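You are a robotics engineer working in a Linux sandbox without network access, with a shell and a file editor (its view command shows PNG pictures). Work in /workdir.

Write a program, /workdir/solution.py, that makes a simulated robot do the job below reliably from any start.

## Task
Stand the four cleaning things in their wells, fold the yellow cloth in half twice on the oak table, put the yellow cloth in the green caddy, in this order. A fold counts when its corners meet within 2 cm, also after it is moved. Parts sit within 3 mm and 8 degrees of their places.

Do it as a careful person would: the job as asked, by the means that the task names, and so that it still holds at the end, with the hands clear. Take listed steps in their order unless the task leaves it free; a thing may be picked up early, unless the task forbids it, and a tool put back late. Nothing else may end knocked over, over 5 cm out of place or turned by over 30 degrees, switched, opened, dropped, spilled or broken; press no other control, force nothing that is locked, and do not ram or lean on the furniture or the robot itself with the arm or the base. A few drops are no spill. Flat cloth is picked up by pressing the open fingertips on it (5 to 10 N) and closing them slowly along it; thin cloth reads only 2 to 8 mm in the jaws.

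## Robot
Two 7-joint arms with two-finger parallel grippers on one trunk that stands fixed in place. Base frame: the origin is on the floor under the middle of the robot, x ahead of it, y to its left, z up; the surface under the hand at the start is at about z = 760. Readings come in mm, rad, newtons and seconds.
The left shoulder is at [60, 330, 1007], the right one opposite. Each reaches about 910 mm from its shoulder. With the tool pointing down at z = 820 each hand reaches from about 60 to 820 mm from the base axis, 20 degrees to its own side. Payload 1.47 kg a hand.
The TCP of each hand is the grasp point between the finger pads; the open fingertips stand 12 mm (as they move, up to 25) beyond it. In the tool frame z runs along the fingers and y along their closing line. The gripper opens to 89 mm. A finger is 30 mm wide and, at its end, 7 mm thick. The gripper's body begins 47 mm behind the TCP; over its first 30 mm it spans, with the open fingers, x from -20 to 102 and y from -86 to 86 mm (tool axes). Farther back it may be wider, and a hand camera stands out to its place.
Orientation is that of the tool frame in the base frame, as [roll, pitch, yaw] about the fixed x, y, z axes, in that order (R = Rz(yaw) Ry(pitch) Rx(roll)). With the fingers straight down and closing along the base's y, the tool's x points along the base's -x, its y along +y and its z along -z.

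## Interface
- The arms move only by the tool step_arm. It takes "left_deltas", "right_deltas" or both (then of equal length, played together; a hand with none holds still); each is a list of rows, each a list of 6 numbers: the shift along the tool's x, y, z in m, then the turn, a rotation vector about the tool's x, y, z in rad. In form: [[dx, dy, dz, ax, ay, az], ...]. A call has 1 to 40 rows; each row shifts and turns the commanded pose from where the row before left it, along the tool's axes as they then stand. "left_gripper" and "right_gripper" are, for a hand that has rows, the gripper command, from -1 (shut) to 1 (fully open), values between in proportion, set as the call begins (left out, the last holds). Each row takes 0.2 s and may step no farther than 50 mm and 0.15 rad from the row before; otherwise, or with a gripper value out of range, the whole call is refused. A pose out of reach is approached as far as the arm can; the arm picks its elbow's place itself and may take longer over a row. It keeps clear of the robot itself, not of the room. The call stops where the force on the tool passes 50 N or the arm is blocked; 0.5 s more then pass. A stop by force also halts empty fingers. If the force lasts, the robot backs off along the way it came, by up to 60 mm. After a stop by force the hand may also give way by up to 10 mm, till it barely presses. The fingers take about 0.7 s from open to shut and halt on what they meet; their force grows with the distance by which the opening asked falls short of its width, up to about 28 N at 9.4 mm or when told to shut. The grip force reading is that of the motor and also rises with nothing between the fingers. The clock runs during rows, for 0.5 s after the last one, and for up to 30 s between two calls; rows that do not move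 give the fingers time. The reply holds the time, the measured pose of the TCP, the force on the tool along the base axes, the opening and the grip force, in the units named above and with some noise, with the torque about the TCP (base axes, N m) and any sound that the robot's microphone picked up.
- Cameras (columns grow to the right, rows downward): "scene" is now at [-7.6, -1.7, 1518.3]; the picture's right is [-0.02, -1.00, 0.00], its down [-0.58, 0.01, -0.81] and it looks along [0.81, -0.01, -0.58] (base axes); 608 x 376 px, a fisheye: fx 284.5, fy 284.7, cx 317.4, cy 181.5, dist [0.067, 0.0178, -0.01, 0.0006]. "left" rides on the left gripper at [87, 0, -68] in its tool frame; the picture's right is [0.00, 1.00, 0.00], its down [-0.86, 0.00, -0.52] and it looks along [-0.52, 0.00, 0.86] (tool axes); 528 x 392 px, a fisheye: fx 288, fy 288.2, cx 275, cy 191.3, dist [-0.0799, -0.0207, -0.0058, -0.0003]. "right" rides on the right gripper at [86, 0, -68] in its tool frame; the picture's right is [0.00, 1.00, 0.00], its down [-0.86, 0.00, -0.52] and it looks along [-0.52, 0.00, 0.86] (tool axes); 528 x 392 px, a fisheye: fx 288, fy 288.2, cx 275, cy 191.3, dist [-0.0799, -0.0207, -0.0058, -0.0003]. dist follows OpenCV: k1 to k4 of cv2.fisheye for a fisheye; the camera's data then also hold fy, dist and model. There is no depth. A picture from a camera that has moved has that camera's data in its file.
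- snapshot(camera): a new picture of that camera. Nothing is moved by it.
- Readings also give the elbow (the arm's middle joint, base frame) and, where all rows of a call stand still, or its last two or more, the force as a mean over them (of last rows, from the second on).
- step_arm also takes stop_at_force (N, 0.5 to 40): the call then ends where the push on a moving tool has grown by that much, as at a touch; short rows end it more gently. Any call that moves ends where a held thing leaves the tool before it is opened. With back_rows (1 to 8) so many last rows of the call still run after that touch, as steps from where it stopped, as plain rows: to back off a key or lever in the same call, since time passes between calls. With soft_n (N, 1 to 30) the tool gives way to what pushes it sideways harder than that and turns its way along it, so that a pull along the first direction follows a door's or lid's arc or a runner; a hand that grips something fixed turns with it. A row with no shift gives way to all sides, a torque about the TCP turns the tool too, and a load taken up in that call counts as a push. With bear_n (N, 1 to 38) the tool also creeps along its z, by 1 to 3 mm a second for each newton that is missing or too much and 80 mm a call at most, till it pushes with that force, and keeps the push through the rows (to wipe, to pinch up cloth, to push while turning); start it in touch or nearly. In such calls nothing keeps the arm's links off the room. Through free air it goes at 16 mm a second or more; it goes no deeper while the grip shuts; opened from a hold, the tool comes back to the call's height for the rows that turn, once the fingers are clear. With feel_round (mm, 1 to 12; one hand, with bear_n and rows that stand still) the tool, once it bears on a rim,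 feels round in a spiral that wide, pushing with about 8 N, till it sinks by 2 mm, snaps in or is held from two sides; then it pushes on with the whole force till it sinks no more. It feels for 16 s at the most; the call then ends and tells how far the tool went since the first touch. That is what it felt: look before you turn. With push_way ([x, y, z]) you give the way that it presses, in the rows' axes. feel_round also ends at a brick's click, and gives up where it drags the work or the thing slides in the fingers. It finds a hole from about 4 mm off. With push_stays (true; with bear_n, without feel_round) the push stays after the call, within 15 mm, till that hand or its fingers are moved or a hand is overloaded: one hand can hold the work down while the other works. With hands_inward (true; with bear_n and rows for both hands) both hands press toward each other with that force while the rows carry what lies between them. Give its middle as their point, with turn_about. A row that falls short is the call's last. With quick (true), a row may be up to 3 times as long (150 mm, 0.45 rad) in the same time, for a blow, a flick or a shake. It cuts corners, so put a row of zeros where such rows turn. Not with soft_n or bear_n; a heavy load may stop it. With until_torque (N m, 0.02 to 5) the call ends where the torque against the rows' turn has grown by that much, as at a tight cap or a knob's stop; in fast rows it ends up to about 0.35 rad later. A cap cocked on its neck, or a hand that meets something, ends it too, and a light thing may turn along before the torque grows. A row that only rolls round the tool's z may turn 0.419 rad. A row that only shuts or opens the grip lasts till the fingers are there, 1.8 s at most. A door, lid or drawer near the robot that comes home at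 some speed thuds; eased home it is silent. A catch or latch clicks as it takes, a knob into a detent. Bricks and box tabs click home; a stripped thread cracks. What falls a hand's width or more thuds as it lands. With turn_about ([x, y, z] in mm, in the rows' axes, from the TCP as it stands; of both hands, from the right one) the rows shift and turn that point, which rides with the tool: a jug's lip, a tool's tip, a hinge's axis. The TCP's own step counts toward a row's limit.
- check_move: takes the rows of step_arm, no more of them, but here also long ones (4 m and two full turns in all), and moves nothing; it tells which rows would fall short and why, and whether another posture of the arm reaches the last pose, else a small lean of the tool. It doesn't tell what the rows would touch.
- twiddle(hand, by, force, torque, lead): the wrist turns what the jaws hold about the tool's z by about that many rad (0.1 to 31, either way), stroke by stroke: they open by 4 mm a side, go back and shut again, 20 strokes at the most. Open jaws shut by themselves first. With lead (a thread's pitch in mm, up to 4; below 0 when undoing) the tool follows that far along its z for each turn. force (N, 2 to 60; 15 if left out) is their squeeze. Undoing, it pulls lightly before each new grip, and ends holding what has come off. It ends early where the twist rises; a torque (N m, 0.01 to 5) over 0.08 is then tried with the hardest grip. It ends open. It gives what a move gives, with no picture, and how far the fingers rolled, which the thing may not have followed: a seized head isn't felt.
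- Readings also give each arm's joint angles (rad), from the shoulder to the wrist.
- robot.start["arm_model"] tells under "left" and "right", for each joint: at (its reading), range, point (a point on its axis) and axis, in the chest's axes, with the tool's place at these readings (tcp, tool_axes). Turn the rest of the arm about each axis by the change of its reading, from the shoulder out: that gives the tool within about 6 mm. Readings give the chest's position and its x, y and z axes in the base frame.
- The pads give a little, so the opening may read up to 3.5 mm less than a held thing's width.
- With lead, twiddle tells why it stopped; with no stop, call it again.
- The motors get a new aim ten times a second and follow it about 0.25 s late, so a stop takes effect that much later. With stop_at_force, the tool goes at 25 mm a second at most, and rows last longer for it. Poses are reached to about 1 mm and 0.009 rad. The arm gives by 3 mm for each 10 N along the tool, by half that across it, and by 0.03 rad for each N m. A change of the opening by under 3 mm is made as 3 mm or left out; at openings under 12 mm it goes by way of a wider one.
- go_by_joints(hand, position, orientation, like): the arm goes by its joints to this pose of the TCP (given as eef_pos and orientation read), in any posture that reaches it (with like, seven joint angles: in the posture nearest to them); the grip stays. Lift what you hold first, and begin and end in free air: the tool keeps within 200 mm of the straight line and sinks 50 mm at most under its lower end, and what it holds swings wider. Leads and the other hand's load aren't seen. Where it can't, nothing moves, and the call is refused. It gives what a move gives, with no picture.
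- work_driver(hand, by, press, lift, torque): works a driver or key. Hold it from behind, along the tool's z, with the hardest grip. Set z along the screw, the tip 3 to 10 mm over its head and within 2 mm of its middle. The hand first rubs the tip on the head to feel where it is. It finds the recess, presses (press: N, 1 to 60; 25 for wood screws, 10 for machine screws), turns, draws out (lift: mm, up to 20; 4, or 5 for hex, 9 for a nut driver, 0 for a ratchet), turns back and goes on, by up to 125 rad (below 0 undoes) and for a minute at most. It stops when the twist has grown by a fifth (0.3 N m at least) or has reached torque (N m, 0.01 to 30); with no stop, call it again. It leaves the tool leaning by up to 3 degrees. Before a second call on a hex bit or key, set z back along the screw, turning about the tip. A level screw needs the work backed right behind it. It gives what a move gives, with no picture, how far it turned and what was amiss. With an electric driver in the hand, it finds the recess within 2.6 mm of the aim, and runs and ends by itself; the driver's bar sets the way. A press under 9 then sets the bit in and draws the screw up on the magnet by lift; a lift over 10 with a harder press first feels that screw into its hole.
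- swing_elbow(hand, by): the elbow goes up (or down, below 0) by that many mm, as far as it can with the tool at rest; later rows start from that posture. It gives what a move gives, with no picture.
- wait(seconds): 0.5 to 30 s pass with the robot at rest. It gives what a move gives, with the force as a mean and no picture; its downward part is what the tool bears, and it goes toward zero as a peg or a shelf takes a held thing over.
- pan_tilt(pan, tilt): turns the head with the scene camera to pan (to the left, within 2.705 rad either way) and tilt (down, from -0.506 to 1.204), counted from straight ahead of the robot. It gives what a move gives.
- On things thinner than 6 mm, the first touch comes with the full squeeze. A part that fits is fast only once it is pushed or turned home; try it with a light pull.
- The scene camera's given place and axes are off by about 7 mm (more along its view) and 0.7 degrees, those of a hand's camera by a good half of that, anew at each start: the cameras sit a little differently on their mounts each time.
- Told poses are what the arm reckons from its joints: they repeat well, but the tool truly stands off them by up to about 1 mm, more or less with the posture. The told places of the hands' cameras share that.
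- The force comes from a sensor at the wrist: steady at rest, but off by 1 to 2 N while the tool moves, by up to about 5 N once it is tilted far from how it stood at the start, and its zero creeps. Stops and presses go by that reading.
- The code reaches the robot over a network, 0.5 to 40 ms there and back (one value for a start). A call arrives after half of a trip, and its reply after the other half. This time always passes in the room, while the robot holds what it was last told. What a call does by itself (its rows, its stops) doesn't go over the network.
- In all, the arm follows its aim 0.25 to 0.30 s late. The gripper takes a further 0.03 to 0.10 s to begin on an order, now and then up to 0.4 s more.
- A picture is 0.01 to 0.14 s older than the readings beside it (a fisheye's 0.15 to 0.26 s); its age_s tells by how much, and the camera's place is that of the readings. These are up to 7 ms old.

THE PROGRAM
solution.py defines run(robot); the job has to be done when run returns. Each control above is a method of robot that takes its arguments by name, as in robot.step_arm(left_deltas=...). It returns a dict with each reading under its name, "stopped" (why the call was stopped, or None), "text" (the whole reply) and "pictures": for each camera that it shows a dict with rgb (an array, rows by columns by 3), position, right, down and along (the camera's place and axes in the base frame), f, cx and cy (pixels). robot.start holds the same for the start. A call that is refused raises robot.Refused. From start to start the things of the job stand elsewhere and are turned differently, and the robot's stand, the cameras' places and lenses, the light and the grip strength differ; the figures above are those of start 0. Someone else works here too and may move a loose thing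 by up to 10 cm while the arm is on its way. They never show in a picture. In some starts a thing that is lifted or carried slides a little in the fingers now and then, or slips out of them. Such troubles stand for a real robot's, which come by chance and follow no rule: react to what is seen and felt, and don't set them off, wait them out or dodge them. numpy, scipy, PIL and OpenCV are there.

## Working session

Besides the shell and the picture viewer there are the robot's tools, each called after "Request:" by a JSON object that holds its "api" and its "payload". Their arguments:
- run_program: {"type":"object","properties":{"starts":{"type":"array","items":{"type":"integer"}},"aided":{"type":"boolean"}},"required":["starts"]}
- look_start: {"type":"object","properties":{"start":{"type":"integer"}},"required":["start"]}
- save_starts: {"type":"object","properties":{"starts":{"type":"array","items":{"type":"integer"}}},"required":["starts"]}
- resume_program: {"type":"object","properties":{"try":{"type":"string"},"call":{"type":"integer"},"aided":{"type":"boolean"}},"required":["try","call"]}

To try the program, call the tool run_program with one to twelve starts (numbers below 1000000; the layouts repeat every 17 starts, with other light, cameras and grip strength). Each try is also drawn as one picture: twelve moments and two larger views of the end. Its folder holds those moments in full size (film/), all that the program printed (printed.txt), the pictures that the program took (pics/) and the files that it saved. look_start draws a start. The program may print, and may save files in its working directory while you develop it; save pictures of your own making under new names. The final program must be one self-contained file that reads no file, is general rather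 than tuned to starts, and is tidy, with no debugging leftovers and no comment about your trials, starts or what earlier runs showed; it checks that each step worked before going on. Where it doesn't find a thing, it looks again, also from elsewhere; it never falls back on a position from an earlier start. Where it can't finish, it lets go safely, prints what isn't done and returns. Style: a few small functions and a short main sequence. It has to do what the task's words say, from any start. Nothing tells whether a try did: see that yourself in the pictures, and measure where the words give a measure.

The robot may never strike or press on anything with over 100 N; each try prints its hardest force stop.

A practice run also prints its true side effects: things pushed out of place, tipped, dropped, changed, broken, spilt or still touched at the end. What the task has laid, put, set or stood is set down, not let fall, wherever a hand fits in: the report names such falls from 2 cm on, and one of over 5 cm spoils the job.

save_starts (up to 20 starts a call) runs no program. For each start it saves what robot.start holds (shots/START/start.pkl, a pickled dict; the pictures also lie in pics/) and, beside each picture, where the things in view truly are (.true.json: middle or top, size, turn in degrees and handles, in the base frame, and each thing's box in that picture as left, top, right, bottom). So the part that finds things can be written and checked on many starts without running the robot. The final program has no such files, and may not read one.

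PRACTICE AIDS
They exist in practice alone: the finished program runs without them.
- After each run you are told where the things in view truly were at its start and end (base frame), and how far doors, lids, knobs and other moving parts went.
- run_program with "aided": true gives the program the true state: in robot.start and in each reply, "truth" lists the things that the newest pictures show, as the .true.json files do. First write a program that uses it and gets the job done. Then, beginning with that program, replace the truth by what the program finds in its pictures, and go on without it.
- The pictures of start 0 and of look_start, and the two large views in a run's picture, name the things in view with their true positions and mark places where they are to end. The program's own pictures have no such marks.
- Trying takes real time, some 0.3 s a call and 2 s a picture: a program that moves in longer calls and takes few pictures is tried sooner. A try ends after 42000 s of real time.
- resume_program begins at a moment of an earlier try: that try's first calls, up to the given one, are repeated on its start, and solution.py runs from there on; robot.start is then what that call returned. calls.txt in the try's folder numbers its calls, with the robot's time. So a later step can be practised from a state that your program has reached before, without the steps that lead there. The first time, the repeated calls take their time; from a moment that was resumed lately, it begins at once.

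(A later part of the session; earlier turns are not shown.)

Request:
{"api": "run_program", "payload": {"starts": [141,145,143,136,144,138,148,149,150,140], "aided": true}}

```text
start 141: the program ran to its end; ended at 510 s after 323 calls; force stops 0; side effects: none; picture: runs/060_start141/film.png
truly, at the start (base frame, mm): green caddy middle [532.0, 247.0, 773.0], turned -172.0 degrees; screen spray middle [577.0, 442.0, 818.0], turned 170.0 degrees; alcohol bottle middle [724.0, 472.0, 805.0], turned -3.0 degrees; swab tube middle [482.0, 467.0, 804.0], turned 84.0 degrees; lens brush middle [716.0, 394.0, 805.0], turned -84.0 degrees; yellow cloth middle [547.0, -99.0, 777.0], its own corners [[581.0, -36.0, 768.0], [516.0, -81.0, 761.0], [515.0, -222.0, 761.0], [649.0, -79.0, 762.0]], 25% lying open; green caddy top [503.0, 243.0, 764.0], turned -172.0 degrees; fan tester switch middle [705.0, 58.0, 788.0], turned to -9.0 degrees (shut -9.0, open 9.0); fan tester middle [741.0, 50.0, 776.0], turned -90.0 degrees; fan tester battery middle [782.0, 50.0, 771.0], turned -90.0 degrees; mains connector middle [715.0, 173.0, 767.0], turned 0.0 degrees
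truly, at the end (base frame, mm): green caddy middle [533.0, 248.0, 773.0], turned -172.0 degrees; screen spray middle [635.0, 195.0, 822.0], turned 77.0 degrees; alcohol bottle middle [628.0, 250.0, 809.0], turned -91.0 degrees; swab tube middle [621.0, 298.0, 808.0], turned -114.0 degrees; lens brush middle [615.0, 338.0, 809.0], turned -36.0 degrees; yellow cloth middle [533.0, -139.0, 762.0], its own corners [[383.0, -75.0, 765.0], [670.0, -75.0, 761.0], [678.0, -72.0, 761.0], [388.0, -72.0, 771.0]], 49% lying open; green caddy top [504.0, 244.0, 764.0], turned -172.0 degrees; fan tester switch middle [705.0, 58.0, 788.0], turned to -9.0 degrees (shut -9.0, open 9.0); fan tester middle [741.0, 50.0, 776.0], turned -90.0 degrees; base cover middle [841.0, -269.0, 800.0], turned -94.0 degrees; fan tester battery middle [782.0, 50.0, 771.0], turned -90.0 degrees; cross screwdriver middle [903.0, -161.0, 773.0], turned -29.0 degrees; power brick middle [841.0, -275.0, 780.0], turned -94.0 degrees; current dial middle [827.0, 123.0, 825.0], turned to -0.0 degrees (shut 0.0, open 240.0); load switch middle [829.0, 181.0, 818.0], turned to -9.0 degrees (shut -9.0, open 9.0); quiet fan middle [919.0, -74.0, 765.0], turned 93.0 degrees
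truly, parts that move: fan tester switch turns from -9 (shut) to 9 (open) degrees: -9 at the start, -9 to -9 on the way, -9 at the end; current dial turns from 0 (shut) to 240 (open) degrees: -0 at the start, -0 to -0 on the way, -0 at the end; load switch turns from -9 (shut) to 9 (open) degrees: -9 at the start, -9 to -9 on the way, -9 at the end; power block switch turns from -9 (shut) to 9 (open) degrees: -9 at the start, -9 to -9 on the way, -9 at the end; quiet fan rotor turns from 0 (shut) to 360 (open) degrees: 0 at the start, 0 to 0 on the way, 0 at the end; blower rotor turns from 0 (shut) to 360 (open) degrees: 0 at the start, 0 to 0 on the way, 0 at the end
Not done: the second fold, putting the cloth in the caddy (its layers cannot be gripped).

start 145: the program ran to its end; ended at 445 s after 281 calls; force stops 0; side effects: none; picture: runs/060_start145/film.png
truly, at the start (base frame, mm): green caddy middle [589.0, 88.0, 773.0], turned -104.0 degrees; screen spray middle [508.0, 404.0, 818.0], turned 110.0 degrees; alcohol bottle middle [564.0, 286.0, 805.0], turned -66.0 degrees; swab tube middle [493.0, 274.0, 804.0], turned 23.0 degrees; lens brush middle [748.0, 410.0, 805.0], turned -86.0 degrees; yellow cloth middle [632.0, -227.0, 776.0], its own corners [[602.0, -156.0, 761.0], [595.0, -242.0, 761.0], [652.0, -354.0, 775.0], [689.0, -143.0, 761.0]], 26% lying open; green caddy top [582.0, 60.0, 764.0], turned -104.0 degrees; fan tester switch middle [755.0, 8.0, 788.0], turned to -9.0 degrees (shut -9.0, open 9.0); fan tester middle [790.0, 0.0, 776.0], turned -90.0 degrees
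truly, at the end (base frame, mm): green caddy middle [588.0, 90.0, 773.0], turned -104.0 degrees; screen spray middle [676.0, 164.0, 822.0], turned 85.0 degrees; alcohol bottle middle [622.0, 178.0, 809.0], turned -25.0 degrees; swab tube middle [576.0, 190.0, 808.0], turned 23.0 degrees; lens brush middle [536.0, 201.0, 809.0], turned -161.0 degrees; yellow cloth middle [575.0, 60.0, 772.0], its own corners [[492.0, 11.0, 766.0], [503.0, 13.0, 775.0], [494.0, 7.0, 776.0], [494.0, 10.0, 768.0]], 23% lying open; oak table top [970.0, -370.0, 760.0], turned -90.0 degrees; green caddy top [581.0, 62.0, 764.0], turned -104.0 degrees; cover screw middle [615.0, -688.0, 799.0], turned -94.0 degrees; cover screw middle [655.0, -691.0, 799.0], turned -94.0 degrees; brick cover middle [630.0, -765.0, 797.0], turned -94.0 degrees; mains connector middle [765.0, 124.0, 767.0], turned 0.0 degrees; cross screwdriver middle [505.0, -780.0, 775.0], turned -88.0 degrees; fan tester switch middle [755.0, 8.0, 788.0], turned to -9.0 degrees (shut -9.0, open 9.0); grey power brick middle [630.0, -765.0, 777.0], turned -94.0 degrees; parts dish middle [765.0, -540.0, 770.0], turned -90.0 degrees
truly, parts that move: fan tester switch turns from -9 (shut) to 9 (open) degrees: -9 at the start, -9 to -9 on the way, -9 at the end; current dial turns from 0 (shut) to 240 (open) degrees: -0 at the start, -0 to -0 on the way, -0 at the end; load switch turns from -9 (shut) to 9 (open) degrees: -9 at the start, -9 to -9 on the way, -9 at the end
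Done.

start 143: the program ran to its end; ended at 424 s after 267 calls; force stops 0; side effects: none; picture: runs/060_start143/film.png
truly, at the start (base frame, mm): green caddy middle [597.0, 51.0, 773.0], turned -94.0 degrees; screen spray middle [697.0, 237.0, 818.0], turned 176.0 degrees; alcohol bottle middle [568.0, 318.0, 805.0], turned 33.0 degrees; swab tube middle [778.0, 268.0, 804.0], turned -141.0 degrees; lens brush middle [610.0, 215.0, 805.0], turned -107.0 degrees; yellow cloth middle [598.0, -306.0, 774.0], its own corners [[617.0, -236.0, 761.0], [557.0, -301.0, 761.0], [596.0, -440.0, 761.0], [692.0, -270.0, 761.0]], 25% lying open; green caddy top [595.0, 22.0, 764.0], turned -94.0 degrees; fan tester switch middle [755.0, -42.0, 788.0], turned to -9.0 degrees (shut -9.0, open 9.0); fan tester middle [790.0, -50.0, 776.0], turned -90.0 degrees
truly, at the end (base frame, mm): green caddy middle [597.0, 51.0, 773.0], turned -94.0 degrees; screen spray middle [669.0, 140.0, 822.0], turned 176.0 degrees; alcohol bottle middle [613.0, 144.0, 809.0], turned 32.0 degrees; swab tube middle [565.0, 147.0, 808.0], turned -139.0 degrees; lens brush middle [525.0, 149.0, 809.0], turned -9.0 degrees; yellow cloth middle [590.0, 15.0, 774.0], its own corners [[517.0, -41.0, 765.0], [523.0, -38.0, 771.0], [512.0, -45.0, 770.0], [517.0, -43.0, 767.0]], 23% lying open; oak table top [970.0, -420.0, 760.0], turned -90.0 degrees; green caddy top [595.0, 22.0, 764.0], turned -94.0 degrees; cover screw middle [615.0, -738.0, 799.0], turned -94.0 degrees; cover screw middle [655.0, -741.0, 799.0], turned -94.0 degrees; mains connector middle [765.0, 73.0, 767.0], turned 0.0 degrees; fan tester switch middle [755.0, -42.0, 788.0], turned to -9.0 degrees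 (shut -9.0, open 9.0); parts dish middle [765.0, -590.0, 770.0], turned -90.0 degrees; brick cover middle [630.0, -815.0, 797.0], turned -94.0 degrees; fan tester middle [790.0, -50.0, 776.0], turned -90.0 degrees; load switch middle [879.0, 81.0, 818.0], turned to -9.0 degrees (shut -9.0, open 9.0)
truly, parts that move: fan tester switch turns from -9 (shut) to 9 (open) degrees: -9 at the start, -9 to -9 on the way, -9 at the end; current dial turns from 0 (shut) to 240 (open) degrees: -0 at the start, -0 to -0 on the way, -0 at the end; load switch turns from -9 (shut) to 9 (open) degrees: -9 at the start, -9 to -9 on the way, -9 at the end; power block switch turns from -9 (shut) to 9 (open) degrees: -9 at the start, -9 to -9 on the way, -9 at the end; blower rotor turns from 0 (shut) to 360 (open) degrees: 0 at the start, 0 to 0 on the way, 0 at the end; quiet fan rotor turns from 0 (shut) to 360 (open) degrees: 0 at the start, 0 to 0 on the way, 0 at the end
Done.

start 136: the program ran to its end; ended at 394 s after 246 calls; force stops 0; side effects: none; picture: runs/060_start136/film.png
truly, at the start (base frame, mm): green caddy middle [556.0, 246.0, 773.0], turned -87.0 degrees; screen spray middle [718.0, 230.0, 818.0], turned 180.0 degrees; alcohol bottle middle [601.0, 478.0, 805.0], turned -126.0 degrees; swab tube middle [761.0, 455.0, 804.0], turned 131.0 degrees; lens brush middle [615.0, 419.0, 805.0], turned -114.0 degrees; yellow cloth middle [586.0, -190.0, 775.0], its own corners [[614.0, -122.0, 767.0], [551.0, -170.0, 761.0], [543.0, -313.0, 761.0], [700.0, -167.0, 762.0]], 27% lying open; green caddy top [557.0, 217.0, 764.0], turned -87.0 degrees; fan tester switch middle [755.0, 58.0, 788.0], turned to -9.0 degrees (shut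 -9.0, open 9.0); fan tester middle [791.0, 50.0, 776.0], turned -90.0 degrees
truly, at the end (base frame, mm): green caddy middle [556.0, 246.0, 773.0], turned -87.0 degrees; screen spray middle [618.0, 343.0, 822.0], turned -171.0 degrees; alcohol bottle middle [562.0, 340.0, 809.0], turned -141.0 degrees; swab tube middle [514.0, 338.0, 808.0], turned 122.0 degrees; lens brush middle [473.0, 336.0, 809.0], turned -36.0 degrees; yellow cloth middle [569.0, 201.0, 777.0], its own corners [[502.0, 138.0, 768.0], [509.0, 147.0, 776.0], [498.0, 137.0, 772.0], [503.0, 138.0, 770.0]], 18% lying open; green caddy top [557.0, 217.0, 764.0], turned -87.0 degrees; cover screw middle [615.0, -638.0, 799.0], turned -94.0 degrees; cover screw middle [655.0, -641.0, 799.0], turned -94.0 degrees; brick cover middle [630.0, -715.0, 797.0], turned -94.0 degrees; cross screwdriver middle [505.0, -730.0, 775.0], turned -88.0 degrees; grey power brick middle [630.0, -715.0, 777.0], turned -94.0 degrees; cover screw middle [605.0, -790.0, 799.0], turned -94.0 degrees; cover screw middle [644.0, -792.0, 799.0], turned -94.0 degrees; parts dish middle [765.0, -490.0, 770.0], turned -90.0 degrees; mains connector middle [765.0, 173.0, 767.0], turned 0.0 degrees
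truly, parts that move: fan tester switch turns from -9 (shut) to 9 (open) degrees: -9 at the start, -9 to -9 on the way, -9 at the end; current dial turns from 0 (shut) to 240 (open) degrees: -0 at the start, -0 to -0 on the way, -0 at the end; load switch turns from -9 (shut) to 9 (open) degrees: -9 at the start, -9 to -9 on the way, -9 at the end; blower rotor turns from 0 (shut) to 360 (open) degrees: 0 at the start, 0 to 0 on the way, 0 at the end; quiet fan rotor turns from 0 (shut) to 360 (open) degrees: 0 at the start, 0 to 0 on the way, 0 at the end
Done.

start 144: the program ran to its end; ended at 204 s after 130 calls; force stops 0; side effects: none; picture: runs/060_start144/film.png
truly, at the start (base frame, mm): green caddy middle [640.0, 100.0, 773.0], turned -86.0 degrees; screen spray middle [625.0, 379.0, 818.0], turned 126.0 degrees; alcohol bottle middle [735.0, 457.0, 805.0], turned -103.0 degrees; swab tube middle [537.0, 500.0, 804.0], turned 22.0 degrees; lens brush middle [742.0, 324.0, 805.0], turned -67.0 degrees; yellow cloth middle [684.0, -161.0, 776.0], its own corners [[696.0, -92.0, 765.0], [648.0, -161.0, 761.0], [686.0, -289.0, 767.0], [781.0, -112.0, 761.0]], 25% lying open; green caddy top [642.0, 71.0, 764.0], turned -86.0 degrees
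truly, at the end (base frame, mm): green caddy middle [643.0, 100.0, 773.0], turned -86.0 degrees; screen spray middle [625.0, 379.0, 818.0], turned 126.0 degrees; alcohol bottle middle [791.0, 103.0, 775.0], turned -55.0 degrees; swab tube middle [599.0, 191.0, 808.0], turned 13.0 degrees; lens brush middle [558.0, 188.0, 809.0], turned -73.0 degrees; yellow cloth middle [684.0, -161.0, 776.0], its own corners [[696.0, -92.0, 765.0], [648.0, -161.0, 761.0], [686.0, -289.0, 767.0], [781.0, -112.0, 761.0]], 25% lying open; oak table top [1020.0, -320.0, 760.0], turned -90.0 degrees; green caddy top [645.0, 71.0, 764.0], turned -86.0 degrees; cover screw middle [665.0, -638.0, 799.0], turned -94.0 degrees; cover screw middle [705.0, -641.0, 799.0], turned -94.0 degrees; cross screwdriver middle [555.0, -730.0, 775.0], turned -88.0 degrees; fan tester switch middle [805.0, 57.0, 788.0], turned to -9.0 degrees (shut -9.0, open 9.0); brick cover middle [680.0, -715.0, 797.0], turned -94.0 degrees; current dial middle [927.0, 123.0, 825.0], turned to -0.0 degrees (shut 0.0, open 240.0); fan tester middle [841.0, 49.0, 776.0], turned -90.0 degrees; fan tester battery middle [882.0, 50.0, 771.0], turned -90.0 degrees
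truly, parts that move: fan tester switch turns from -9 (shut) to 9 (open) degrees: -9 at the start, -9 to -9 on the way, -9 at the end; current dial turns from 0 (shut) to 240 (open) degrees: -0 at the start, -0 to -0 on the way, -0 at the end; load switch turns from -9 (shut) to 9 (open) degrees: -9 at the start, -9 to -9 on the way, -9 at the end
Not done: standing the cleaning things in their wells, spreading the cloth, the first fold, the second fold, putting the cloth in the caddy (a place is out of reach).

start 138: the program ran to its end; ended at 421 s after 271 calls; force stops 0; side effects: none; picture: runs/060_start138/film.png
truly, at the start (base frame, mm): green caddy middle [591.0, 18.0, 773.0], turned -105.0 degrees; screen spray middle [544.0, 333.0, 818.0], turned 149.0 degrees; alcohol bottle middle [539.0, 224.0, 805.0], turned -149.0 degrees; swab tube middle [726.0, 286.0, 804.0], turned 84.0 degrees; lens brush middle [788.0, 270.0, 805.0], turned -53.0 degrees; yellow cloth middle [547.0, -363.0, 775.0], its own corners [[544.0, -278.0, 767.0], [511.0, -359.0, 761.0], [529.0, -490.0, 761.0], [638.0, -295.0, 761.0]], 29% lying open; green caddy top [584.0, -10.0, 764.0], turned -105.0 degrees; fan tester switch middle [755.0, -92.0, 788.0], turned to -9.0 degrees (shut -9.0, open 9.0); fan tester middle [790.0, -100.0, 776.0], turned -90.0 degrees
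truly, at the end (base frame, mm): green caddy middle [589.0, 20.0, 773.0], turned -106.0 degrees; screen spray middle [678.0, 92.0, 822.0], turned 127.0 degrees; alcohol bottle middle [625.0, 107.0, 809.0], turned -118.0 degrees; swab tube middle [580.0, 120.0, 808.0], turned 74.0 degrees; lens brush middle [539.0, 132.0, 809.0], turned -99.0 degrees; yellow cloth middle [574.0, -15.0, 772.0], its own corners [[484.0, -47.0, 765.0], [495.0, -44.0, 774.0], [484.0, -50.0, 769.0], [483.0, -50.0, 768.0]], 24% lying open; oak table top [970.0, -470.0, 760.0], turned -90.0 degrees; green caddy top [581.0, -8.0, 764.0], turned -106.0 degrees; mains connector middle [765.0, 23.0, 767.0], turned 0.0 degrees; cover screw middle [615.0, -788.0, 799.0], turned -94.0 degrees; cover screw middle [655.0, -791.0, 799.0], turned -94.0 degrees; fan tester switch middle [755.0, -92.0, 788.0], turned to -9.0 degrees (shut -9.0, open 9.0); parts dish middle [765.0, -640.0, 770.0], turned -90.0 degrees; load switch middle [879.0, 31.0, 818.0], turned to -9.0 degrees (shut -9.0, open 9.0); fan tester middle [790.0, -100.0, 776.0], turned -90.0 degrees; current dial middle [877.0, -27.0, 825.0], turned to -0.0 degrees (shut 0.0, open 240.0)
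truly, parts that move: fan tester switch turns from -9 (shut) to 9 (open) degrees: -9 at the start, -9 to -9 on the way, -9 at the end; load switch turns from -9 (shut) to 9 (open) degrees: -9 at the start, -9 to -9 on the way, -9 at the end; current dial turns from 0 (shut) to 240 (open) degrees: -0 at the start, -0 to -0 on the way, -0 at the end; power block switch turns from -9 (shut) to 9 (open) degrees: -9 at the start, -9 to -9 on the way, -9 at the end
Done.

start 148: the program ran to its end; ended at 440 s after 279 calls; force stops 0; side effects: none; picture: runs/060_start148/film.png
truly, at the start (base frame, mm): green caddy middle [568.0, -21.0, 773.0], turned -81.0 degrees; screen spray middle [751.0, 321.0, 818.0], turned 107.0 degrees; alcohol bottle middle [546.0, 352.0, 805.0], turned 34.0 degrees; swab tube middle [536.0, 206.0, 804.0], turned 127.0 degrees; lens brush middle [669.0, 215.0, 805.0], turned -100.0 degrees; yellow cloth middle [608.0, -329.0, 776.0], its own corners [[602.0, -260.0, 770.0], [571.0, -327.0, 761.0], [608.0, -451.0, 764.0], [700.0, -263.0, 761.0]], 27% lying open; green caddy top [573.0, -50.0, 764.0], turned -81.0 degrees; fan tester switch middle [755.0, -42.0, 788.0], turned to -9.0 degrees (shut -9.0, open 9.0)
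truly, at the end (base frame, mm): green caddy middle [569.0, -21.0, 773.0], turned -81.0 degrees; screen spray middle [620.0, 83.0, 822.0], turned 120.0 degrees; alcohol bottle middle [565.0, 73.0, 809.0], turned 40.0 degrees; swab tube middle [518.0, 67.0, 808.0], turned 147.0 degrees; lens brush middle [477.0, 60.0, 809.0], turned -107.0 degrees; yellow cloth middle [577.0, -62.0, 772.0], its own corners [[501.0, -124.0, 765.0], [514.0, -115.0, 775.0], [508.0, -127.0, 768.0], [504.0, -124.0, 767.0]], 23% lying open; oak table top [970.0, -420.0, 760.0], turned -90.0 degrees; green caddy top [573.0, -49.0, 764.0], turned -81.0 degrees; cover screw middle [615.0, -738.0, 799.0], turned -94.0 degrees; cover screw middle [655.0, -741.0, 799.0], turned -94.0 degrees; fan tester switch middle [755.0, -42.0, 788.0], turned to -9.0 degrees (shut -9.0, open 9.0); mains connector middle [765.0, 73.0, 767.0], turned 0.0 degrees; parts dish middle [765.0, -590.0, 770.0], turned -90.0 degrees; fan tester middle [790.0, -50.0, 776.0], turned -90.0 degrees; brick cover middle [630.0, -815.0, 797.0], turned -94.0 degrees; cross screwdriver middle [505.0, -830.0, 775.0], turned -88.0 degrees
truly, parts that move: fan tester switch turns from -9 (shut) to 9 (open) degrees: -9 at the start, -9 to -9 on the way, -9 at the end; load switch turns from -9 (shut) to 9 (open) degrees: -9 at the start, -9 to -9 on the way, -9 at the end; current dial turns from 0 (shut) to 240 (open) degrees: -0 at the start, -0 to -0 on the way, -0 at the end; power block switch turns from -9 (shut) to 9 (open) degrees: -9 at the start, -9 to -9 on the way, -9 at the end; blower rotor turns from 0 (shut) to 360 (open) degrees: 0 at the start, 0 to 0 on the way, 0 at the end
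Done.

start 149: the program ran to its end; ended at 399 s after 258 calls; force stops 0; side effects: none; picture: runs/060_start149/film.png
truly, at the start (base frame, mm): green caddy middle [546.0, 8.0, 773.0], turned -89.0 degrees; screen spray middle [439.0, 278.0, 818.0], turned 171.0 degrees; alcohol bottle middle [774.0, 129.0, 805.0], turned 175.0 degrees; swab tube middle [584.0, 246.0, 804.0], turned 39.0 degrees; lens brush middle [687.0, 153.0, 805.0], turned -61.0 degrees; yellow cloth middle [590.0, -317.0, 776.0], its own corners [[612.0, -248.0, 761.0], [553.0, -302.0, 761.0], [550.0, -438.0, 761.0], [698.0, -287.0, 761.0]], 27% lying open; green caddy top [546.0, -21.0, 764.0], turned -89.0 degrees; fan tester switch middle [705.0, -92.0, 788.0], turned to -9.0 degrees (shut -9.0, open 9.0); fan tester middle [740.0, -100.0, 776.0], turned -90.0 degrees; mains connector middle [715.0, 23.0, 767.0], turned 0.0 degrees; fan tester battery middle [782.0, -100.0, 771.0], turned -90.0 degrees
truly, at the end (base frame, mm): green caddy middle [547.0, 8.0, 773.0], turned -89.0 degrees; screen spray middle [612.0, 102.0, 822.0], turned -178.0 degrees; alcohol bottle middle [556.0, 101.0, 809.0], turned -167.0 degrees; swab tube middle [509.0, 101.0, 808.0], turned 47.0 degrees; lens brush middle [468.0, 100.0, 809.0], turned -41.0 degrees; yellow cloth middle [545.0, -37.0, 778.0], its own corners [[481.0, -91.0, 789.0], [490.0, -90.0, 790.0], [485.0, -95.0, 793.0], [482.0, -92.0, 792.0]], 22% lying open; oak table top [920.0, -470.0, 760.0], turned -90.0 degrees; green caddy top [547.0, -21.0, 764.0], turned -89.0 degrees; mains connector middle [715.0, 23.0, 767.0], turned 0.0 degrees; parts dish middle [715.0, -640.0, 770.0], turned -90.0 degrees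; cover screw middle [565.0, -788.0, 799.0], turned -94.0 degrees; cover screw middle [605.0, -791.0, 799.0], turned -94.0 degrees; fan tester switch middle [705.0, -92.0, 788.0], turned to -9.0 degrees (shut -9.0, open 9.0); fan tester middle [740.0, -100.0, 776.0], turned -90.0 degrees; load switch middle [829.0, 31.0, 818.0], turned to -9.0 degrees (shut -9.0, open 9.0); current dial middle [827.0, -27.0, 825.0], turned to -0.0 degrees (shut 0.0, open 240.0)
truly, parts that move: fan tester switch turns from -9 (shut) to 9 (open) degrees: -9 at the start, -9 to -9 on the way, -9 at the end; load switch turns from -9 (shut) to 9 (open) degrees: -9 at the start, -9 to -9 on the way, -9 at the end; current dial turns from 0 (shut) to 240 (open) degrees: -0 at the start, -0 to -0 on the way, -0 at the end; quiet fan rotor turns from 0 (shut) to 360 (open) degrees: 0 at the start, 0 to 0 on the way, 0 at the end
Done.

start 150: the program ran to its end; ended at 446 s after 273 calls; force stops 0; side effects: none; picture: runs/060_start150/film.png
truly, at the start (base frame, mm): green caddy middle [554.0, 6.0, 773.0], turned 180.0 degrees; screen spray middle [444.0, 238.0, 818.0], turned 29.0 degrees; alcohol bottle middle [561.0, 195.0, 805.0], turned -46.0 degrees; swab tube middle [701.0, 206.0, 804.0], turned 26.0 degrees; lens brush middle [645.0, 172.0, 805.0], turned -75.0 degrees; yellow cloth middle [550.0, -303.0, 774.0], its own corners [[583.0, -238.0, 767.0], [514.0, -280.0, 761.0], [488.0, -410.0, 761.0], [656.0, -278.0, 761.0]], 28% lying open; green caddy top [525.0, 6.0, 764.0], turned 180.0 degrees; mains lead middle [879.0, 192.0, 778.0]; fan tester switch middle [705.0, -142.0, 788.0], turned to -9.0 degrees (shut -9.0, open 9.0); mains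 connector middle [715.0, -27.0, 767.0], turned 0.0 degrees; fan tester middle [740.0, -150.0, 776.0], turned -90.0 degrees; load switch middle [829.0, -19.0, 818.0], turned to -9.0 degrees (shut -9.0, open 9.0)
truly, at the end (base frame, mm): green caddy middle [554.0, 5.0, 773.0], turned 180.0 degrees; screen spray middle [648.0, -61.0, 822.0], turned -53.0 degrees; alcohol bottle middle [648.0, -7.0, 809.0], turned -121.0 degrees; swab tube middle [649.0, 41.0, 808.0], turned -49.0 degrees; lens brush middle [649.0, 82.0, 809.0], turned 55.0 degrees; yellow cloth middle [518.0, 12.0, 771.0], its own corners [[463.0, 89.0, 769.0], [470.0, 81.0, 774.0], [464.0, 89.0, 771.0], [461.0, 88.0, 770.0]], 23% lying open; green caddy top [525.0, 6.0, 764.0], turned 180.0 degrees; mains connector middle [715.0, -27.0, 767.0], turned 0.0 degrees; parts dish middle [715.0, -690.0, 770.0], turned -90.0 degrees; fan tester switch middle [705.0, -142.0, 788.0], turned to -9.0 degrees (shut -9.0, open 9.0); cover screw middle [565.0, -838.0, 799.0], turned -94.0 degrees; load switch middle [829.0, -19.0, 818.0], turned to -9.0 degrees (shut -9.0, open 9.0); cover screw middle [605.0, -841.0, 799.0], turned -94.0 degrees; current dial middle [827.0, -77.0, 825.0], turned to -0.0 degrees (shut 0.0, open 240.0); fan tester middle [740.0, -150.0, 776.0], turned -90.0 degrees; base cover middle [841.0, -469.0, 800.0], turned -94.0 degrees
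truly, parts that move: fan tester switch turns from -9 (shut) to 9 (open) degrees: -9 at the start, -9 to -9 on the way, -9 at the end; load switch turns from -9 (shut) to 9 (open) degrees: -9 at the start, -9 to -9 on the way, -9 at the end; current dial turns from 0 (shut) to 240 (open) degrees: -0 at the start, -0 to -0 on the way, -0 at the end; power block switch turns from -9 (shut) to 9 (open) degrees: -9 at the start, -9 to -9 on the way, -9 at the end; quiet fan rotor turns from 0 (shut) to 360 (open) degrees: 0 at the start, 0 to 0 on the way, 0 at the end
Done.

start 140: the program ran to its end; ended at 428 s after 268 calls; force stops 0; side effects: none; picture: runs/060_start140/film.png
truly, at the start (base frame, mm): green caddy middle [454.0, 161.0, 773.0], turned -90.0 degrees; screen spray middle [701.0, 235.0, 818.0], turned 43.0 degrees; alcohol bottle middle [397.0, 371.0, 805.0], turned -63.0 degrees; swab tube middle [456.0, 377.0, 804.0], turned -136.0 degrees; lens brush middle [696.0, 388.0, 805.0], turned -99.0 degrees; yellow cloth middle [473.0, -270.0, 777.0], its own corners [[504.0, -208.0, 761.0], [432.0, -256.0, 761.0], [405.0, -385.0, 761.0], [579.0, -250.0, 761.0]], 27% lying open; green caddy top [454.0, 132.0, 764.0], turned -90.0 degrees; fan tester switch middle [655.0, 8.0, 788.0], turned to -9.0 degrees (shut -9.0, open 9.0); fan tester middle [690.0, 0.0, 776.0], turned -90.0 degrees
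truly, at the end (base frame, mm): green caddy middle [455.0, 160.0, 773.0], turned -90.0 degrees; screen spray middle [522.0, 253.0, 822.0], turned 51.0 degrees; alcohol bottle middle [467.0, 254.0, 809.0], turned -107.0 degrees; swab tube middle [419.0, 254.0, 808.0], turned -150.0 degrees; lens brush middle [378.0, 255.0, 809.0], turned -142.0 degrees; yellow cloth middle [462.0, 117.0, 776.0], its own corners [[386.0, 55.0, 765.0], [402.0, 60.0, 773.0], [389.0, 48.0, 769.0], [387.0, 54.0, 770.0]], 21% lying open; green caddy top [455.0, 131.0, 764.0], turned -90.0 degrees; cover screw middle [515.0, -688.0, 799.0], turned -94.0 degrees; cover screw middle [555.0, -691.0, 799.0], turned -94.0 degrees; parts dish middle [665.0, -540.0, 770.0], turned -90.0 degrees; brick cover middle [530.0, -765.0, 797.0], turned -94.0 degrees; grey power brick middle [530.0, -765.0, 777.0], turned -94.0 degrees; mains connector middle [665.0, 123.0, 767.0], turned 0.0 degrees; cross screwdriver middle [405.0, -780.0, 775.0], turned -88.0 degrees; case screw middle [759.0, -393.0, 802.0], turned -62.0 degrees; cover screw middle [505.0, -840.0, 799.0], turned -94.0 degrees
truly, parts that move: fan tester switch turns from -9 (shut) to 9 (open) degrees: -9 at the start, -9 to -9 on the way, -9 at the end; load switch turns from -9 (shut) to 9 (open) degrees: -9 at the start, -9 to -9 on the way, -9 at the end; current dial turns from 0 (shut) to 240 (open) degrees: -0 at the start, -0 to -0 on the way, -0 at the end; power block switch turns from -9 (shut) to 9 (open) degrees: -9 at the start, -9 to -9 on the way, -9 at the end; blower rotor turns from 0 (shut) to 360 (open) degrees: 0 at the start, 0 to 0 on the way, 0 at the end
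Done.
```

```bash
cd /workdir && python dev/offs.py 060 2>&1 | cut -c1-220; cut -c1-260 runs/060_start141/printed.txt | tail -60
```

```text
start legs(L,R)    w       | f1: 3-0    2-1  | fold2 rel 1: 2 / 3 / 0   | stack edge rel 1 (same frame) w | final rel 1  max
136 1x[116.4, 113.7] 4.3 3.6 |   3  -3    6  -9|   8   7    8   0    6  -3|   8   6    8   0    5  -2|4.3|  12   9    6   9    7   9 max 15
138 1x[117.0, 115.7] 3.5 4.1 |   1  -4    5  -6|   5   5    5   6    4   6|   5   6    5   8    3   9|4.3|   9   9   10   9   10   6 max 15
140 1x[116.6, 115.1] 3.6 4.0 |   0  -5    6  -7|   7   5    2   7    1   8|   7   6    1   7   -0  10|4.4|  13  12   15   6   16   5 max 19
141 1x[117.2, 114.0] 3.6 3.2 |   2  -5    2  -8|
143 1x[116.1, 115.5] 4.0 3.2 |   2  -3    5  -8|   7   6    2   3    1   1|   6   6    1   3   -0   2|4.5|  10   8    6   5    6   3 max 13
144 0x                       |
145 1x[117.1, 115.6] 3.9 3.1 |   2  -4    3  -7|   6   5    4   2    4   0|   5   5    4   3    3   1|4.5|   7   8    8   5   10   5 max 14
148 1x[114.1, 115.4] 3.6 4.0 |  -1  -5    5  -6|   6   6    5  11    6  10|   6   8    4  12    5  14|4.0 4.3|   8  11   11   7   14   7 max 19
149 1x[118.0, 115.8] 3.7 4.1 |   2  -4    6  -5|   4   5    2   8    0   7|   4   6    2   9   -0   8|4.4|   5   5    8   2    9   1 max 9
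150 1x[116.4, 115.7] 3.5 4.0 |   2  -4    5  -7|   6   5    9   5    7   4|   6   8    9   6    6   8|4.0 4.5|   8   6    7   9    8   7 max 12
Not done: the second fold, putting the cloth in the caddy (its layers cannot be gripped).
```

```bash
cd /workdir && cut -c1-260 runs/060_start144/printed.txt | tail -40; cat runs/060_start144/calls.txt | cut -c1-150 | tail -60
```

```text
Not done: standing the cleaning things in their wells, spreading the cloth, the first fold, the second fold, putting the cloth in the caddy (a place is out of reach).
71 109.2 s step_arm
72 112.8 s step_arm
73 114.0 s step_arm
74 115.1 s wait
75 115.1 s snapshot
76 117.3 s step_arm
77 119.5 s step_arm
78 120.5 s wait
79 120.6 s snapshot
80 121.8 s step_arm
81 122.8 s wait
82 122.8 s snapshot
83 124.2 s step_arm
84 125.0 s step_arm
85 126.1 s wait
86 126.1 s snapshot
87 128.3 s step_arm
88 129.3 s wait
89 129.3 s snapshot
90 133.3 s step_arm
91 134.4 s wait
92 134.4 s snapshot
93 137.9 s step_arm
94 138.9 s wait
95 138.9 s snapshot
96 142.4 s step_arm
97 143.4 s wait
98 143.4 s snapshot
99 147.7 s step_arm
100 148.7 s wait
101 148.8 s snapshot
102 153.0 s step_arm
103 159.0 s step_arm
104 162.4 s step_arm
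105 163.7 s step_arm
106 166.0 s step_arm
107 168.6 s step_arm
108 170.9 s step_arm
109 172.1 s step_arm
110 173.5 s step_arm
111 176.3 s step_arm
112 177.3 s wait
113 177.4 s snapshot
114 180.8 s step_arm
115 181.9 s wait
116 181.9 s snapshot
117 185.1 s step_arm
118 186.2 s wait
119 186.2 s snapshot
120 192.8 s step_arm
121 193.8 s wait
122 193.8 s snapshot
123 197.3 s step_arm
124 198.3 s wait
125 198.4 s snapshot
126 201.8 s step_arm
127 202.6 s step_arm
128 202.6 s check_move
129 203.4 s step_arm
130 204.2 s step_arm
```

```bash
cd /workdir && cat lg.py; python lg.py 060 '.' 144 | cut -c1-230 | tail -45; echo; python lg.py 060 '.' 141 | cut -c1-230 | tail -70
```

```text
import sys,re,glob
for f in sorted(glob.glob(f'runs/{int(sys.argv[1]):03d}_start*/log.txt')):
    if len(sys.argv)>3 and f.split('start')[1].split('/')[0] not in sys.argv[3:]: continue
    print('==',f.split('/')[1])
    for l in open(f):
        l=re.sub(r' wall \d+| -> None|\.0\b','',l.rstrip()).replace(', ',',').replace("'",'')
        if len(sys.argv)>2 and not re.search(sys.argv[2],l): continue
        print(l[:210])
== 060_start144
fit_mount -> [4.27,2.36,2.58,-0.31,0.09,-2.72] c 21 t 22.8
fit_mount -> [1.97,3.99,2.93,0.35,0.07,0.34] c 21 t 22.8
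   shut 17.9 22.8
pick_item lens brush -> [0,.] T [735,322,963] 1 c 34 t 57.7
   ! call 41 [stop_at_force] stopped in row 17 (left hand): the force on the tool changed by as much as was asked; the commanded pose now l l[556.9,188.2,817.5] F[0.4,0.3,0.1] w17.7
insert_item lens brush -> True T [556,189,809] 0 c 43 t 71.8
in_well lens brush -> True T [556,189,809] 0 c 46 t 74.3
   shut 23.9 22.7
pick_item swab tube -> [0,.] T [538,497,965] 0 c 55 t 86.8
   ! call 62 [stop_at_force] stopped in row 17 (left hand): the force on the tool changed by as much as was asked; the commanded pose now l l[599.2,191.4,825.9] F[-0.1,0.5,0] w23.7
insert_item swab tube -> True T [598,192,808] 0 c 64 t 101.6
in_well swab tube -> True T [598,192,808] 0 c 67 t 104.1
   shut 29.7 22.7
pick_item alcohol bottle -> [0,.] T [721,453,966] 0 c 76 t 117.3
   ! call 80 [] stopped in row 1 (left hand): the held thing left the tool; the commanded pose is now the measured one l[640.2,144.8,976.9] F[-0.1,0.3,-0.1] w0
insert_item alcohol bottle -> False T [618,53,779] 90 c 86 t 126.1
in_well alcohol bottle -> False T [618,53,779] 90 c 89 t 129.3
   ! call 104 [stop_at_force] stopped in row 14 (left hand): the force on the tool changed by as much as was asked; the commanded pose now l l[617.4,41.5,787.1] F[0.5,0.5,0] w49.7
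   shut 29.2 22.9
   ! call 108 [stop_at_force] stopped in row 9 (left hand): the held thing left the tool; the commanded pose is now the measured one l[645,58.5,907.6] F[0.2,0.6,0.1] w0
   SHORT {left: [846.5,-46.4,1065.5,-1.6,0.9,0]} {left: [826.2,-28.9,1059.8,-1.7,0.9,0]} [[-2.42,-1.29,1.75,0.36,0.94,0.98,1.86]] t: 202.6
left_eef_pos: [826.2,-28.9,1059.8]
left_orientation: [2.283,-0.143,1.489]
left_contact_force: [0.4,0.4,0.1]
left_torque: [-0.03,0.05,-0.05]
left_grip_width: 0
left_gripper_force: 18
   CHECK left hand would fall short: row 1,2 (row 1: the arm is stretched; short by 13 mm and 0.07 rad; no clear posture reaches the last pose from here)
XX pick_item Failed(a place is out of reach) line [687,665,654,513,1358,450] l[826.2,-28.9,1059.8] F[0.4,0.4,0.1] w0 r[540.3,-559.9,999.8] F[-0.7,0.2,0.1] w0 T [791,103,775] 90 c 128
XX stand_items Failed(a place is out of reach) line [757,746,687,665,654,513,1358,450] l[826.2,-28.9,1059.8] F[0.4,0.4,0.1] w0 r[540.3,-559.9,999.8] F[-0.7,0.2,0.1] w0 c 128
let_go c 130 t 204.2
FINAL T [[696,-92,765],[648,-161,761],[686,-289,767],[781,-112,761]] gaps [87,134,84,201] max 201 0.25 [T,[643,100],4.78]
END t 204.2

== 060_start141
fit_mount -> [1.6,-1.67,-4.88,-0.84,-0.42,0.44] c 21 t 21.3
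fit_mount -> [-0.78,-0.71,7.68,-0.42,-1.35,0.47] c 21 t 21.3
   shut 18 27.4
pick_item lens brush -> [0,.] T [716,394,967] 1 c 34 t 51.9
   ! call 41 [stop_at_force] stopped in row 10 (left hand): the force on the tool changed by as much as was asked; the commanded pose now l l[615,337.1,835.8] F[-0.5,0.2,-0.3] w18
   ! call 49 [stop_at_force] stopped in row 17 (left hand): the force on the tool changed by as much as was asked; the commanded pose now l l[614.6,337.3,814.9] F[-0.4,0.3,0.3] w18
insert_item lens brush -> True T [616,337,809] 0 c 51 t 77.5
in_well lens brush -> True T [616,337,809] 0 c 54 t 80.1
   shut 23.6 27.9
pick_item swab tube -> [0,.] T [481,467,965] 1 c 63 t 94.2
   ! call 70 [stop_at_force] stopped in row 7 (left hand): touch l[620.5,297.7,848.2] F[-0.4,0.1,0] w23.6
   ! call 78 [stop_at_force] stopped in row 8 (left hand): touch l[620.8,296.8,846.5] F[-0.5,0.1,-0.1] w23.6
   ! call 86 [stop_at_force] stopped in row 8 (left hand): touch l[620.1,298.4,847.8] F[-0.9,-0.6,1.7] w23.6
   ! call 94 [stop_at_force] stopped in row 17 (left hand): the force on the tool changed by as much as was asked; the commanded pose now l l[621.8,297.4,826.2] F[-0.5,0.1,0.2] w23.6
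insert_item swab tube -> True T [621,298,808] 0 c 96 t 142.4
in_well swab tube -> True T [621,298,808] 0 c 99 t 146.6
   shut 29.6 28.2
pick_item alcohol bottle -> [0,.] T [717,472,965] 0 c 108 t 160.8
   ! call 115 [stop_at_force] stopped in row 17 (left hand): the force on the tool changed by as much as was asked; the commanded pose now l l[628.4,249,820.6] F[-0.6,0,0.6] w29.6
insert_item alcohol bottle -> True T [628,250,809] 0 c 117 t 176.1
in_well alcohol bottle -> True T [628,250,809] 0 c 120 t 180.1
   shut 34 27.2
pick_item screen spray -> [0,.] T [576,442,978] 0 c 129 t 192.8
   ! call 136 [stop_at_force] stopped in row 16 (left hand): the force on the tool changed by as much as was asked; the commanded pose now l l[634.6,195.7,843.8] F[-0.4,0.1,0.5] w33.5
insert_item screen spray -> True T [635,195,822] 0 c 138 t 207.8
in_well screen spray -> True T [635,195,822] 0 c 141 t 211.8
stand_items c 143 t 216.5
cloth_lane -> -206 c 143 t 216.5
fetch_heap -> . T [[581,-36,768],[516,-81,761],[515,-222,761],[649,-79,762]] gaps [81,141,79,196] max 197 0.25 c 149 t 222.2
is_pleated -> True c 149 t 222.2
slide T [[582,-36,767],[516,-81,761],[528,-226,761],[659,-40,762]] gaps [77,145,80,228] max 228 0.28 c 153 t 230.8
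is_pleated -> False c 156 t 235.4
is_pleated -> False c 156 t 235.4
is_pleated -> False c 156 t 235.4
pinch -> True T [[584,-40,763],[516,-81,761],[528,-226,761],[640,-35,761]] gaps [56,145,79,221] max 221 0.27 w 2.4 0 c 167 t 250.8
pinch -> True T [[584,-43,761],[516,-81,761],[526,-208,761],[631,-40,770]] gaps [48,127,78,198] max 198 0.27 w 2.4 2.4 c 179 t 265.9
draw_taut -> 288.5 T [[458,-66,790],[430,-320,801],[452,-351,1032],[451,-60,1030]] gaps [240,234,256,291] max 374 0.08 w 2.4 2.4 c 188 t 275.8
spread T [[374,-57,761],[376,-345,762],[616,-352,761],[663,-68,764]] gaps [289,240,288,288] max 399 0.92 c 196 t 288.9
pinch -> True T [[401,-58,761],[407,-348,762],[602,-352,761],[635,-63,768]] gaps [234,195,290,291] max 365 0.77 w 3.6 3.2 c 205 t 304.1
   legs [117.2,114] aim [145,146.2] act [144.2,145]
pinch_middles -> True T [[401,-58,761],[407,-348,762],[602,-352,761],[635,-63,768]] gaps [234,195,290,291] max 365 0.77 c 209 t 306.2
draw_taut -> 281.5 T [[554,-54,802],[543,-341,803],[550,-350,808],[562,-60,804]] gaps [10,12,287,290] max 296 0.07 w 3.6 3.2 c 215 t 312.4
fold_once T [[544,-56,765],[540,-345,761],[542,-353,761],[546,-61,770]] gaps [7,8,289,292] max 297 0.48 c 221 t 322.1
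check_fold -> [[479.8,-206.1],-0.01,[137.9,305.1]] c 224 t 326.5
slide T [[356,-79,757],[648,-84,761],[656,-82,761],[361,-77,767]] gaps [11,8,292,295] max 300 0.48 c 228 t 335.8
square_up -> [361,-75] T [[356,-79,757],[648,-84,761],[656,-82,761],[361,-77,767]] gaps [11,8,292,295] max 300 0.48 c 231 t 340.1
   shut 2.4 28
slide T [[386,-77,765],[675,-82,761],[682,-80,761],[392,-75,771]] gaps [9,7,289,290] max 296 0.47 c 245 t 369.2
slide T [[354,-79,750],[642,-80,761],[649,-77,761],[356,-77,763]] gaps [13,8,288,293] max 295 0.46 c 252 t 380.9
square_up -> [355.1,-74] T [[354,-79,750],[642,-80,761],[649,-77,761],[356,-77,763]] gaps [13,8,288,293] max 295 0.46 c 255 t 385.1
   shut 2.4 27.6
slide T [[381,-78,765],[670,-78,761],[677,-76,761],[386,-75,771]] gaps [8,7,289,291] max 296 0.47 c 269 t 414.1
   ! call 277 [] stopped in row 2 (right hand): the held thing left the tool; the commanded pose is now the measured one r[511.6,-139.3,843.8] F[-0.1,-0.2,-0.7] w76
slide T [[362,-78,760],[653,-77,761],[660,-75,761],[368,-74,769]] gaps [12,7,291,292] max 298 0.47 c 278 t 427.5
square_up -> [364.7,-75.1] T [[362,-78,760],[653,-77,761],[660,-75,761],[368,-74,769]] gaps [12,7,291,292] max 298 0.47 c 281 t 431.7
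   shut 2.4 27.8
slide T [[393,-76,765],[682,-76,761],[689,-74,761],[398,-73,771]] gaps [8,7,289,291] max 296 0.48 c 295 t 460.9
slide T [[355,-75,754],[644,-75,761],[651,-72,761],[358,-72,766]] gaps [13,8,289,293] max 296 0.49 c 303 t 473.7
square_up -> [355.8,-69.8] T [[355,-75,754],[644,-75,761],[651,-72,761],[358,-72,766]] gaps [13,8,289,293] max 296 0.49 c 306 t 477.9
   shut 2.4 28.6
slide T [[383,-75,765],[670,-75,761],[678,-72,761],[388,-72,771]] gaps [8,9,287,290] max 295 0.49 c 321 t 508.1
XX scoop Failed(its layers cannot be gripped) line [1187] l[470,129.8,1000.3] F[-0.7,-0.1,0.1] w49.6 r[540.6,-137.1,845.2] F[0.3,0,-0.2] w76 T [[383,-75,765],[670,-75,761],[678,-72,761],[388,-72,771]] gaps [8,9
XX fold_again Failed(its layers cannot be gripped) line [1210,1187] l[470,129.8,1000.3] F[-0.7,-0.1,0.1] w49.6 r[540.6,-137.1,845.2] F[0.3,0,-0.2] w76 T [[383,-75,765],[670,-75,761],[678,-72,761],[388,-72,771]]
let_go c 323 t 510
FINAL T [[383,-75,765],[670,-75,761],[678,-72,761],[388,-72,771]] gaps [8,9,287,290] max 295 0.49 [T,[533,248],3.28]
END t 510
```

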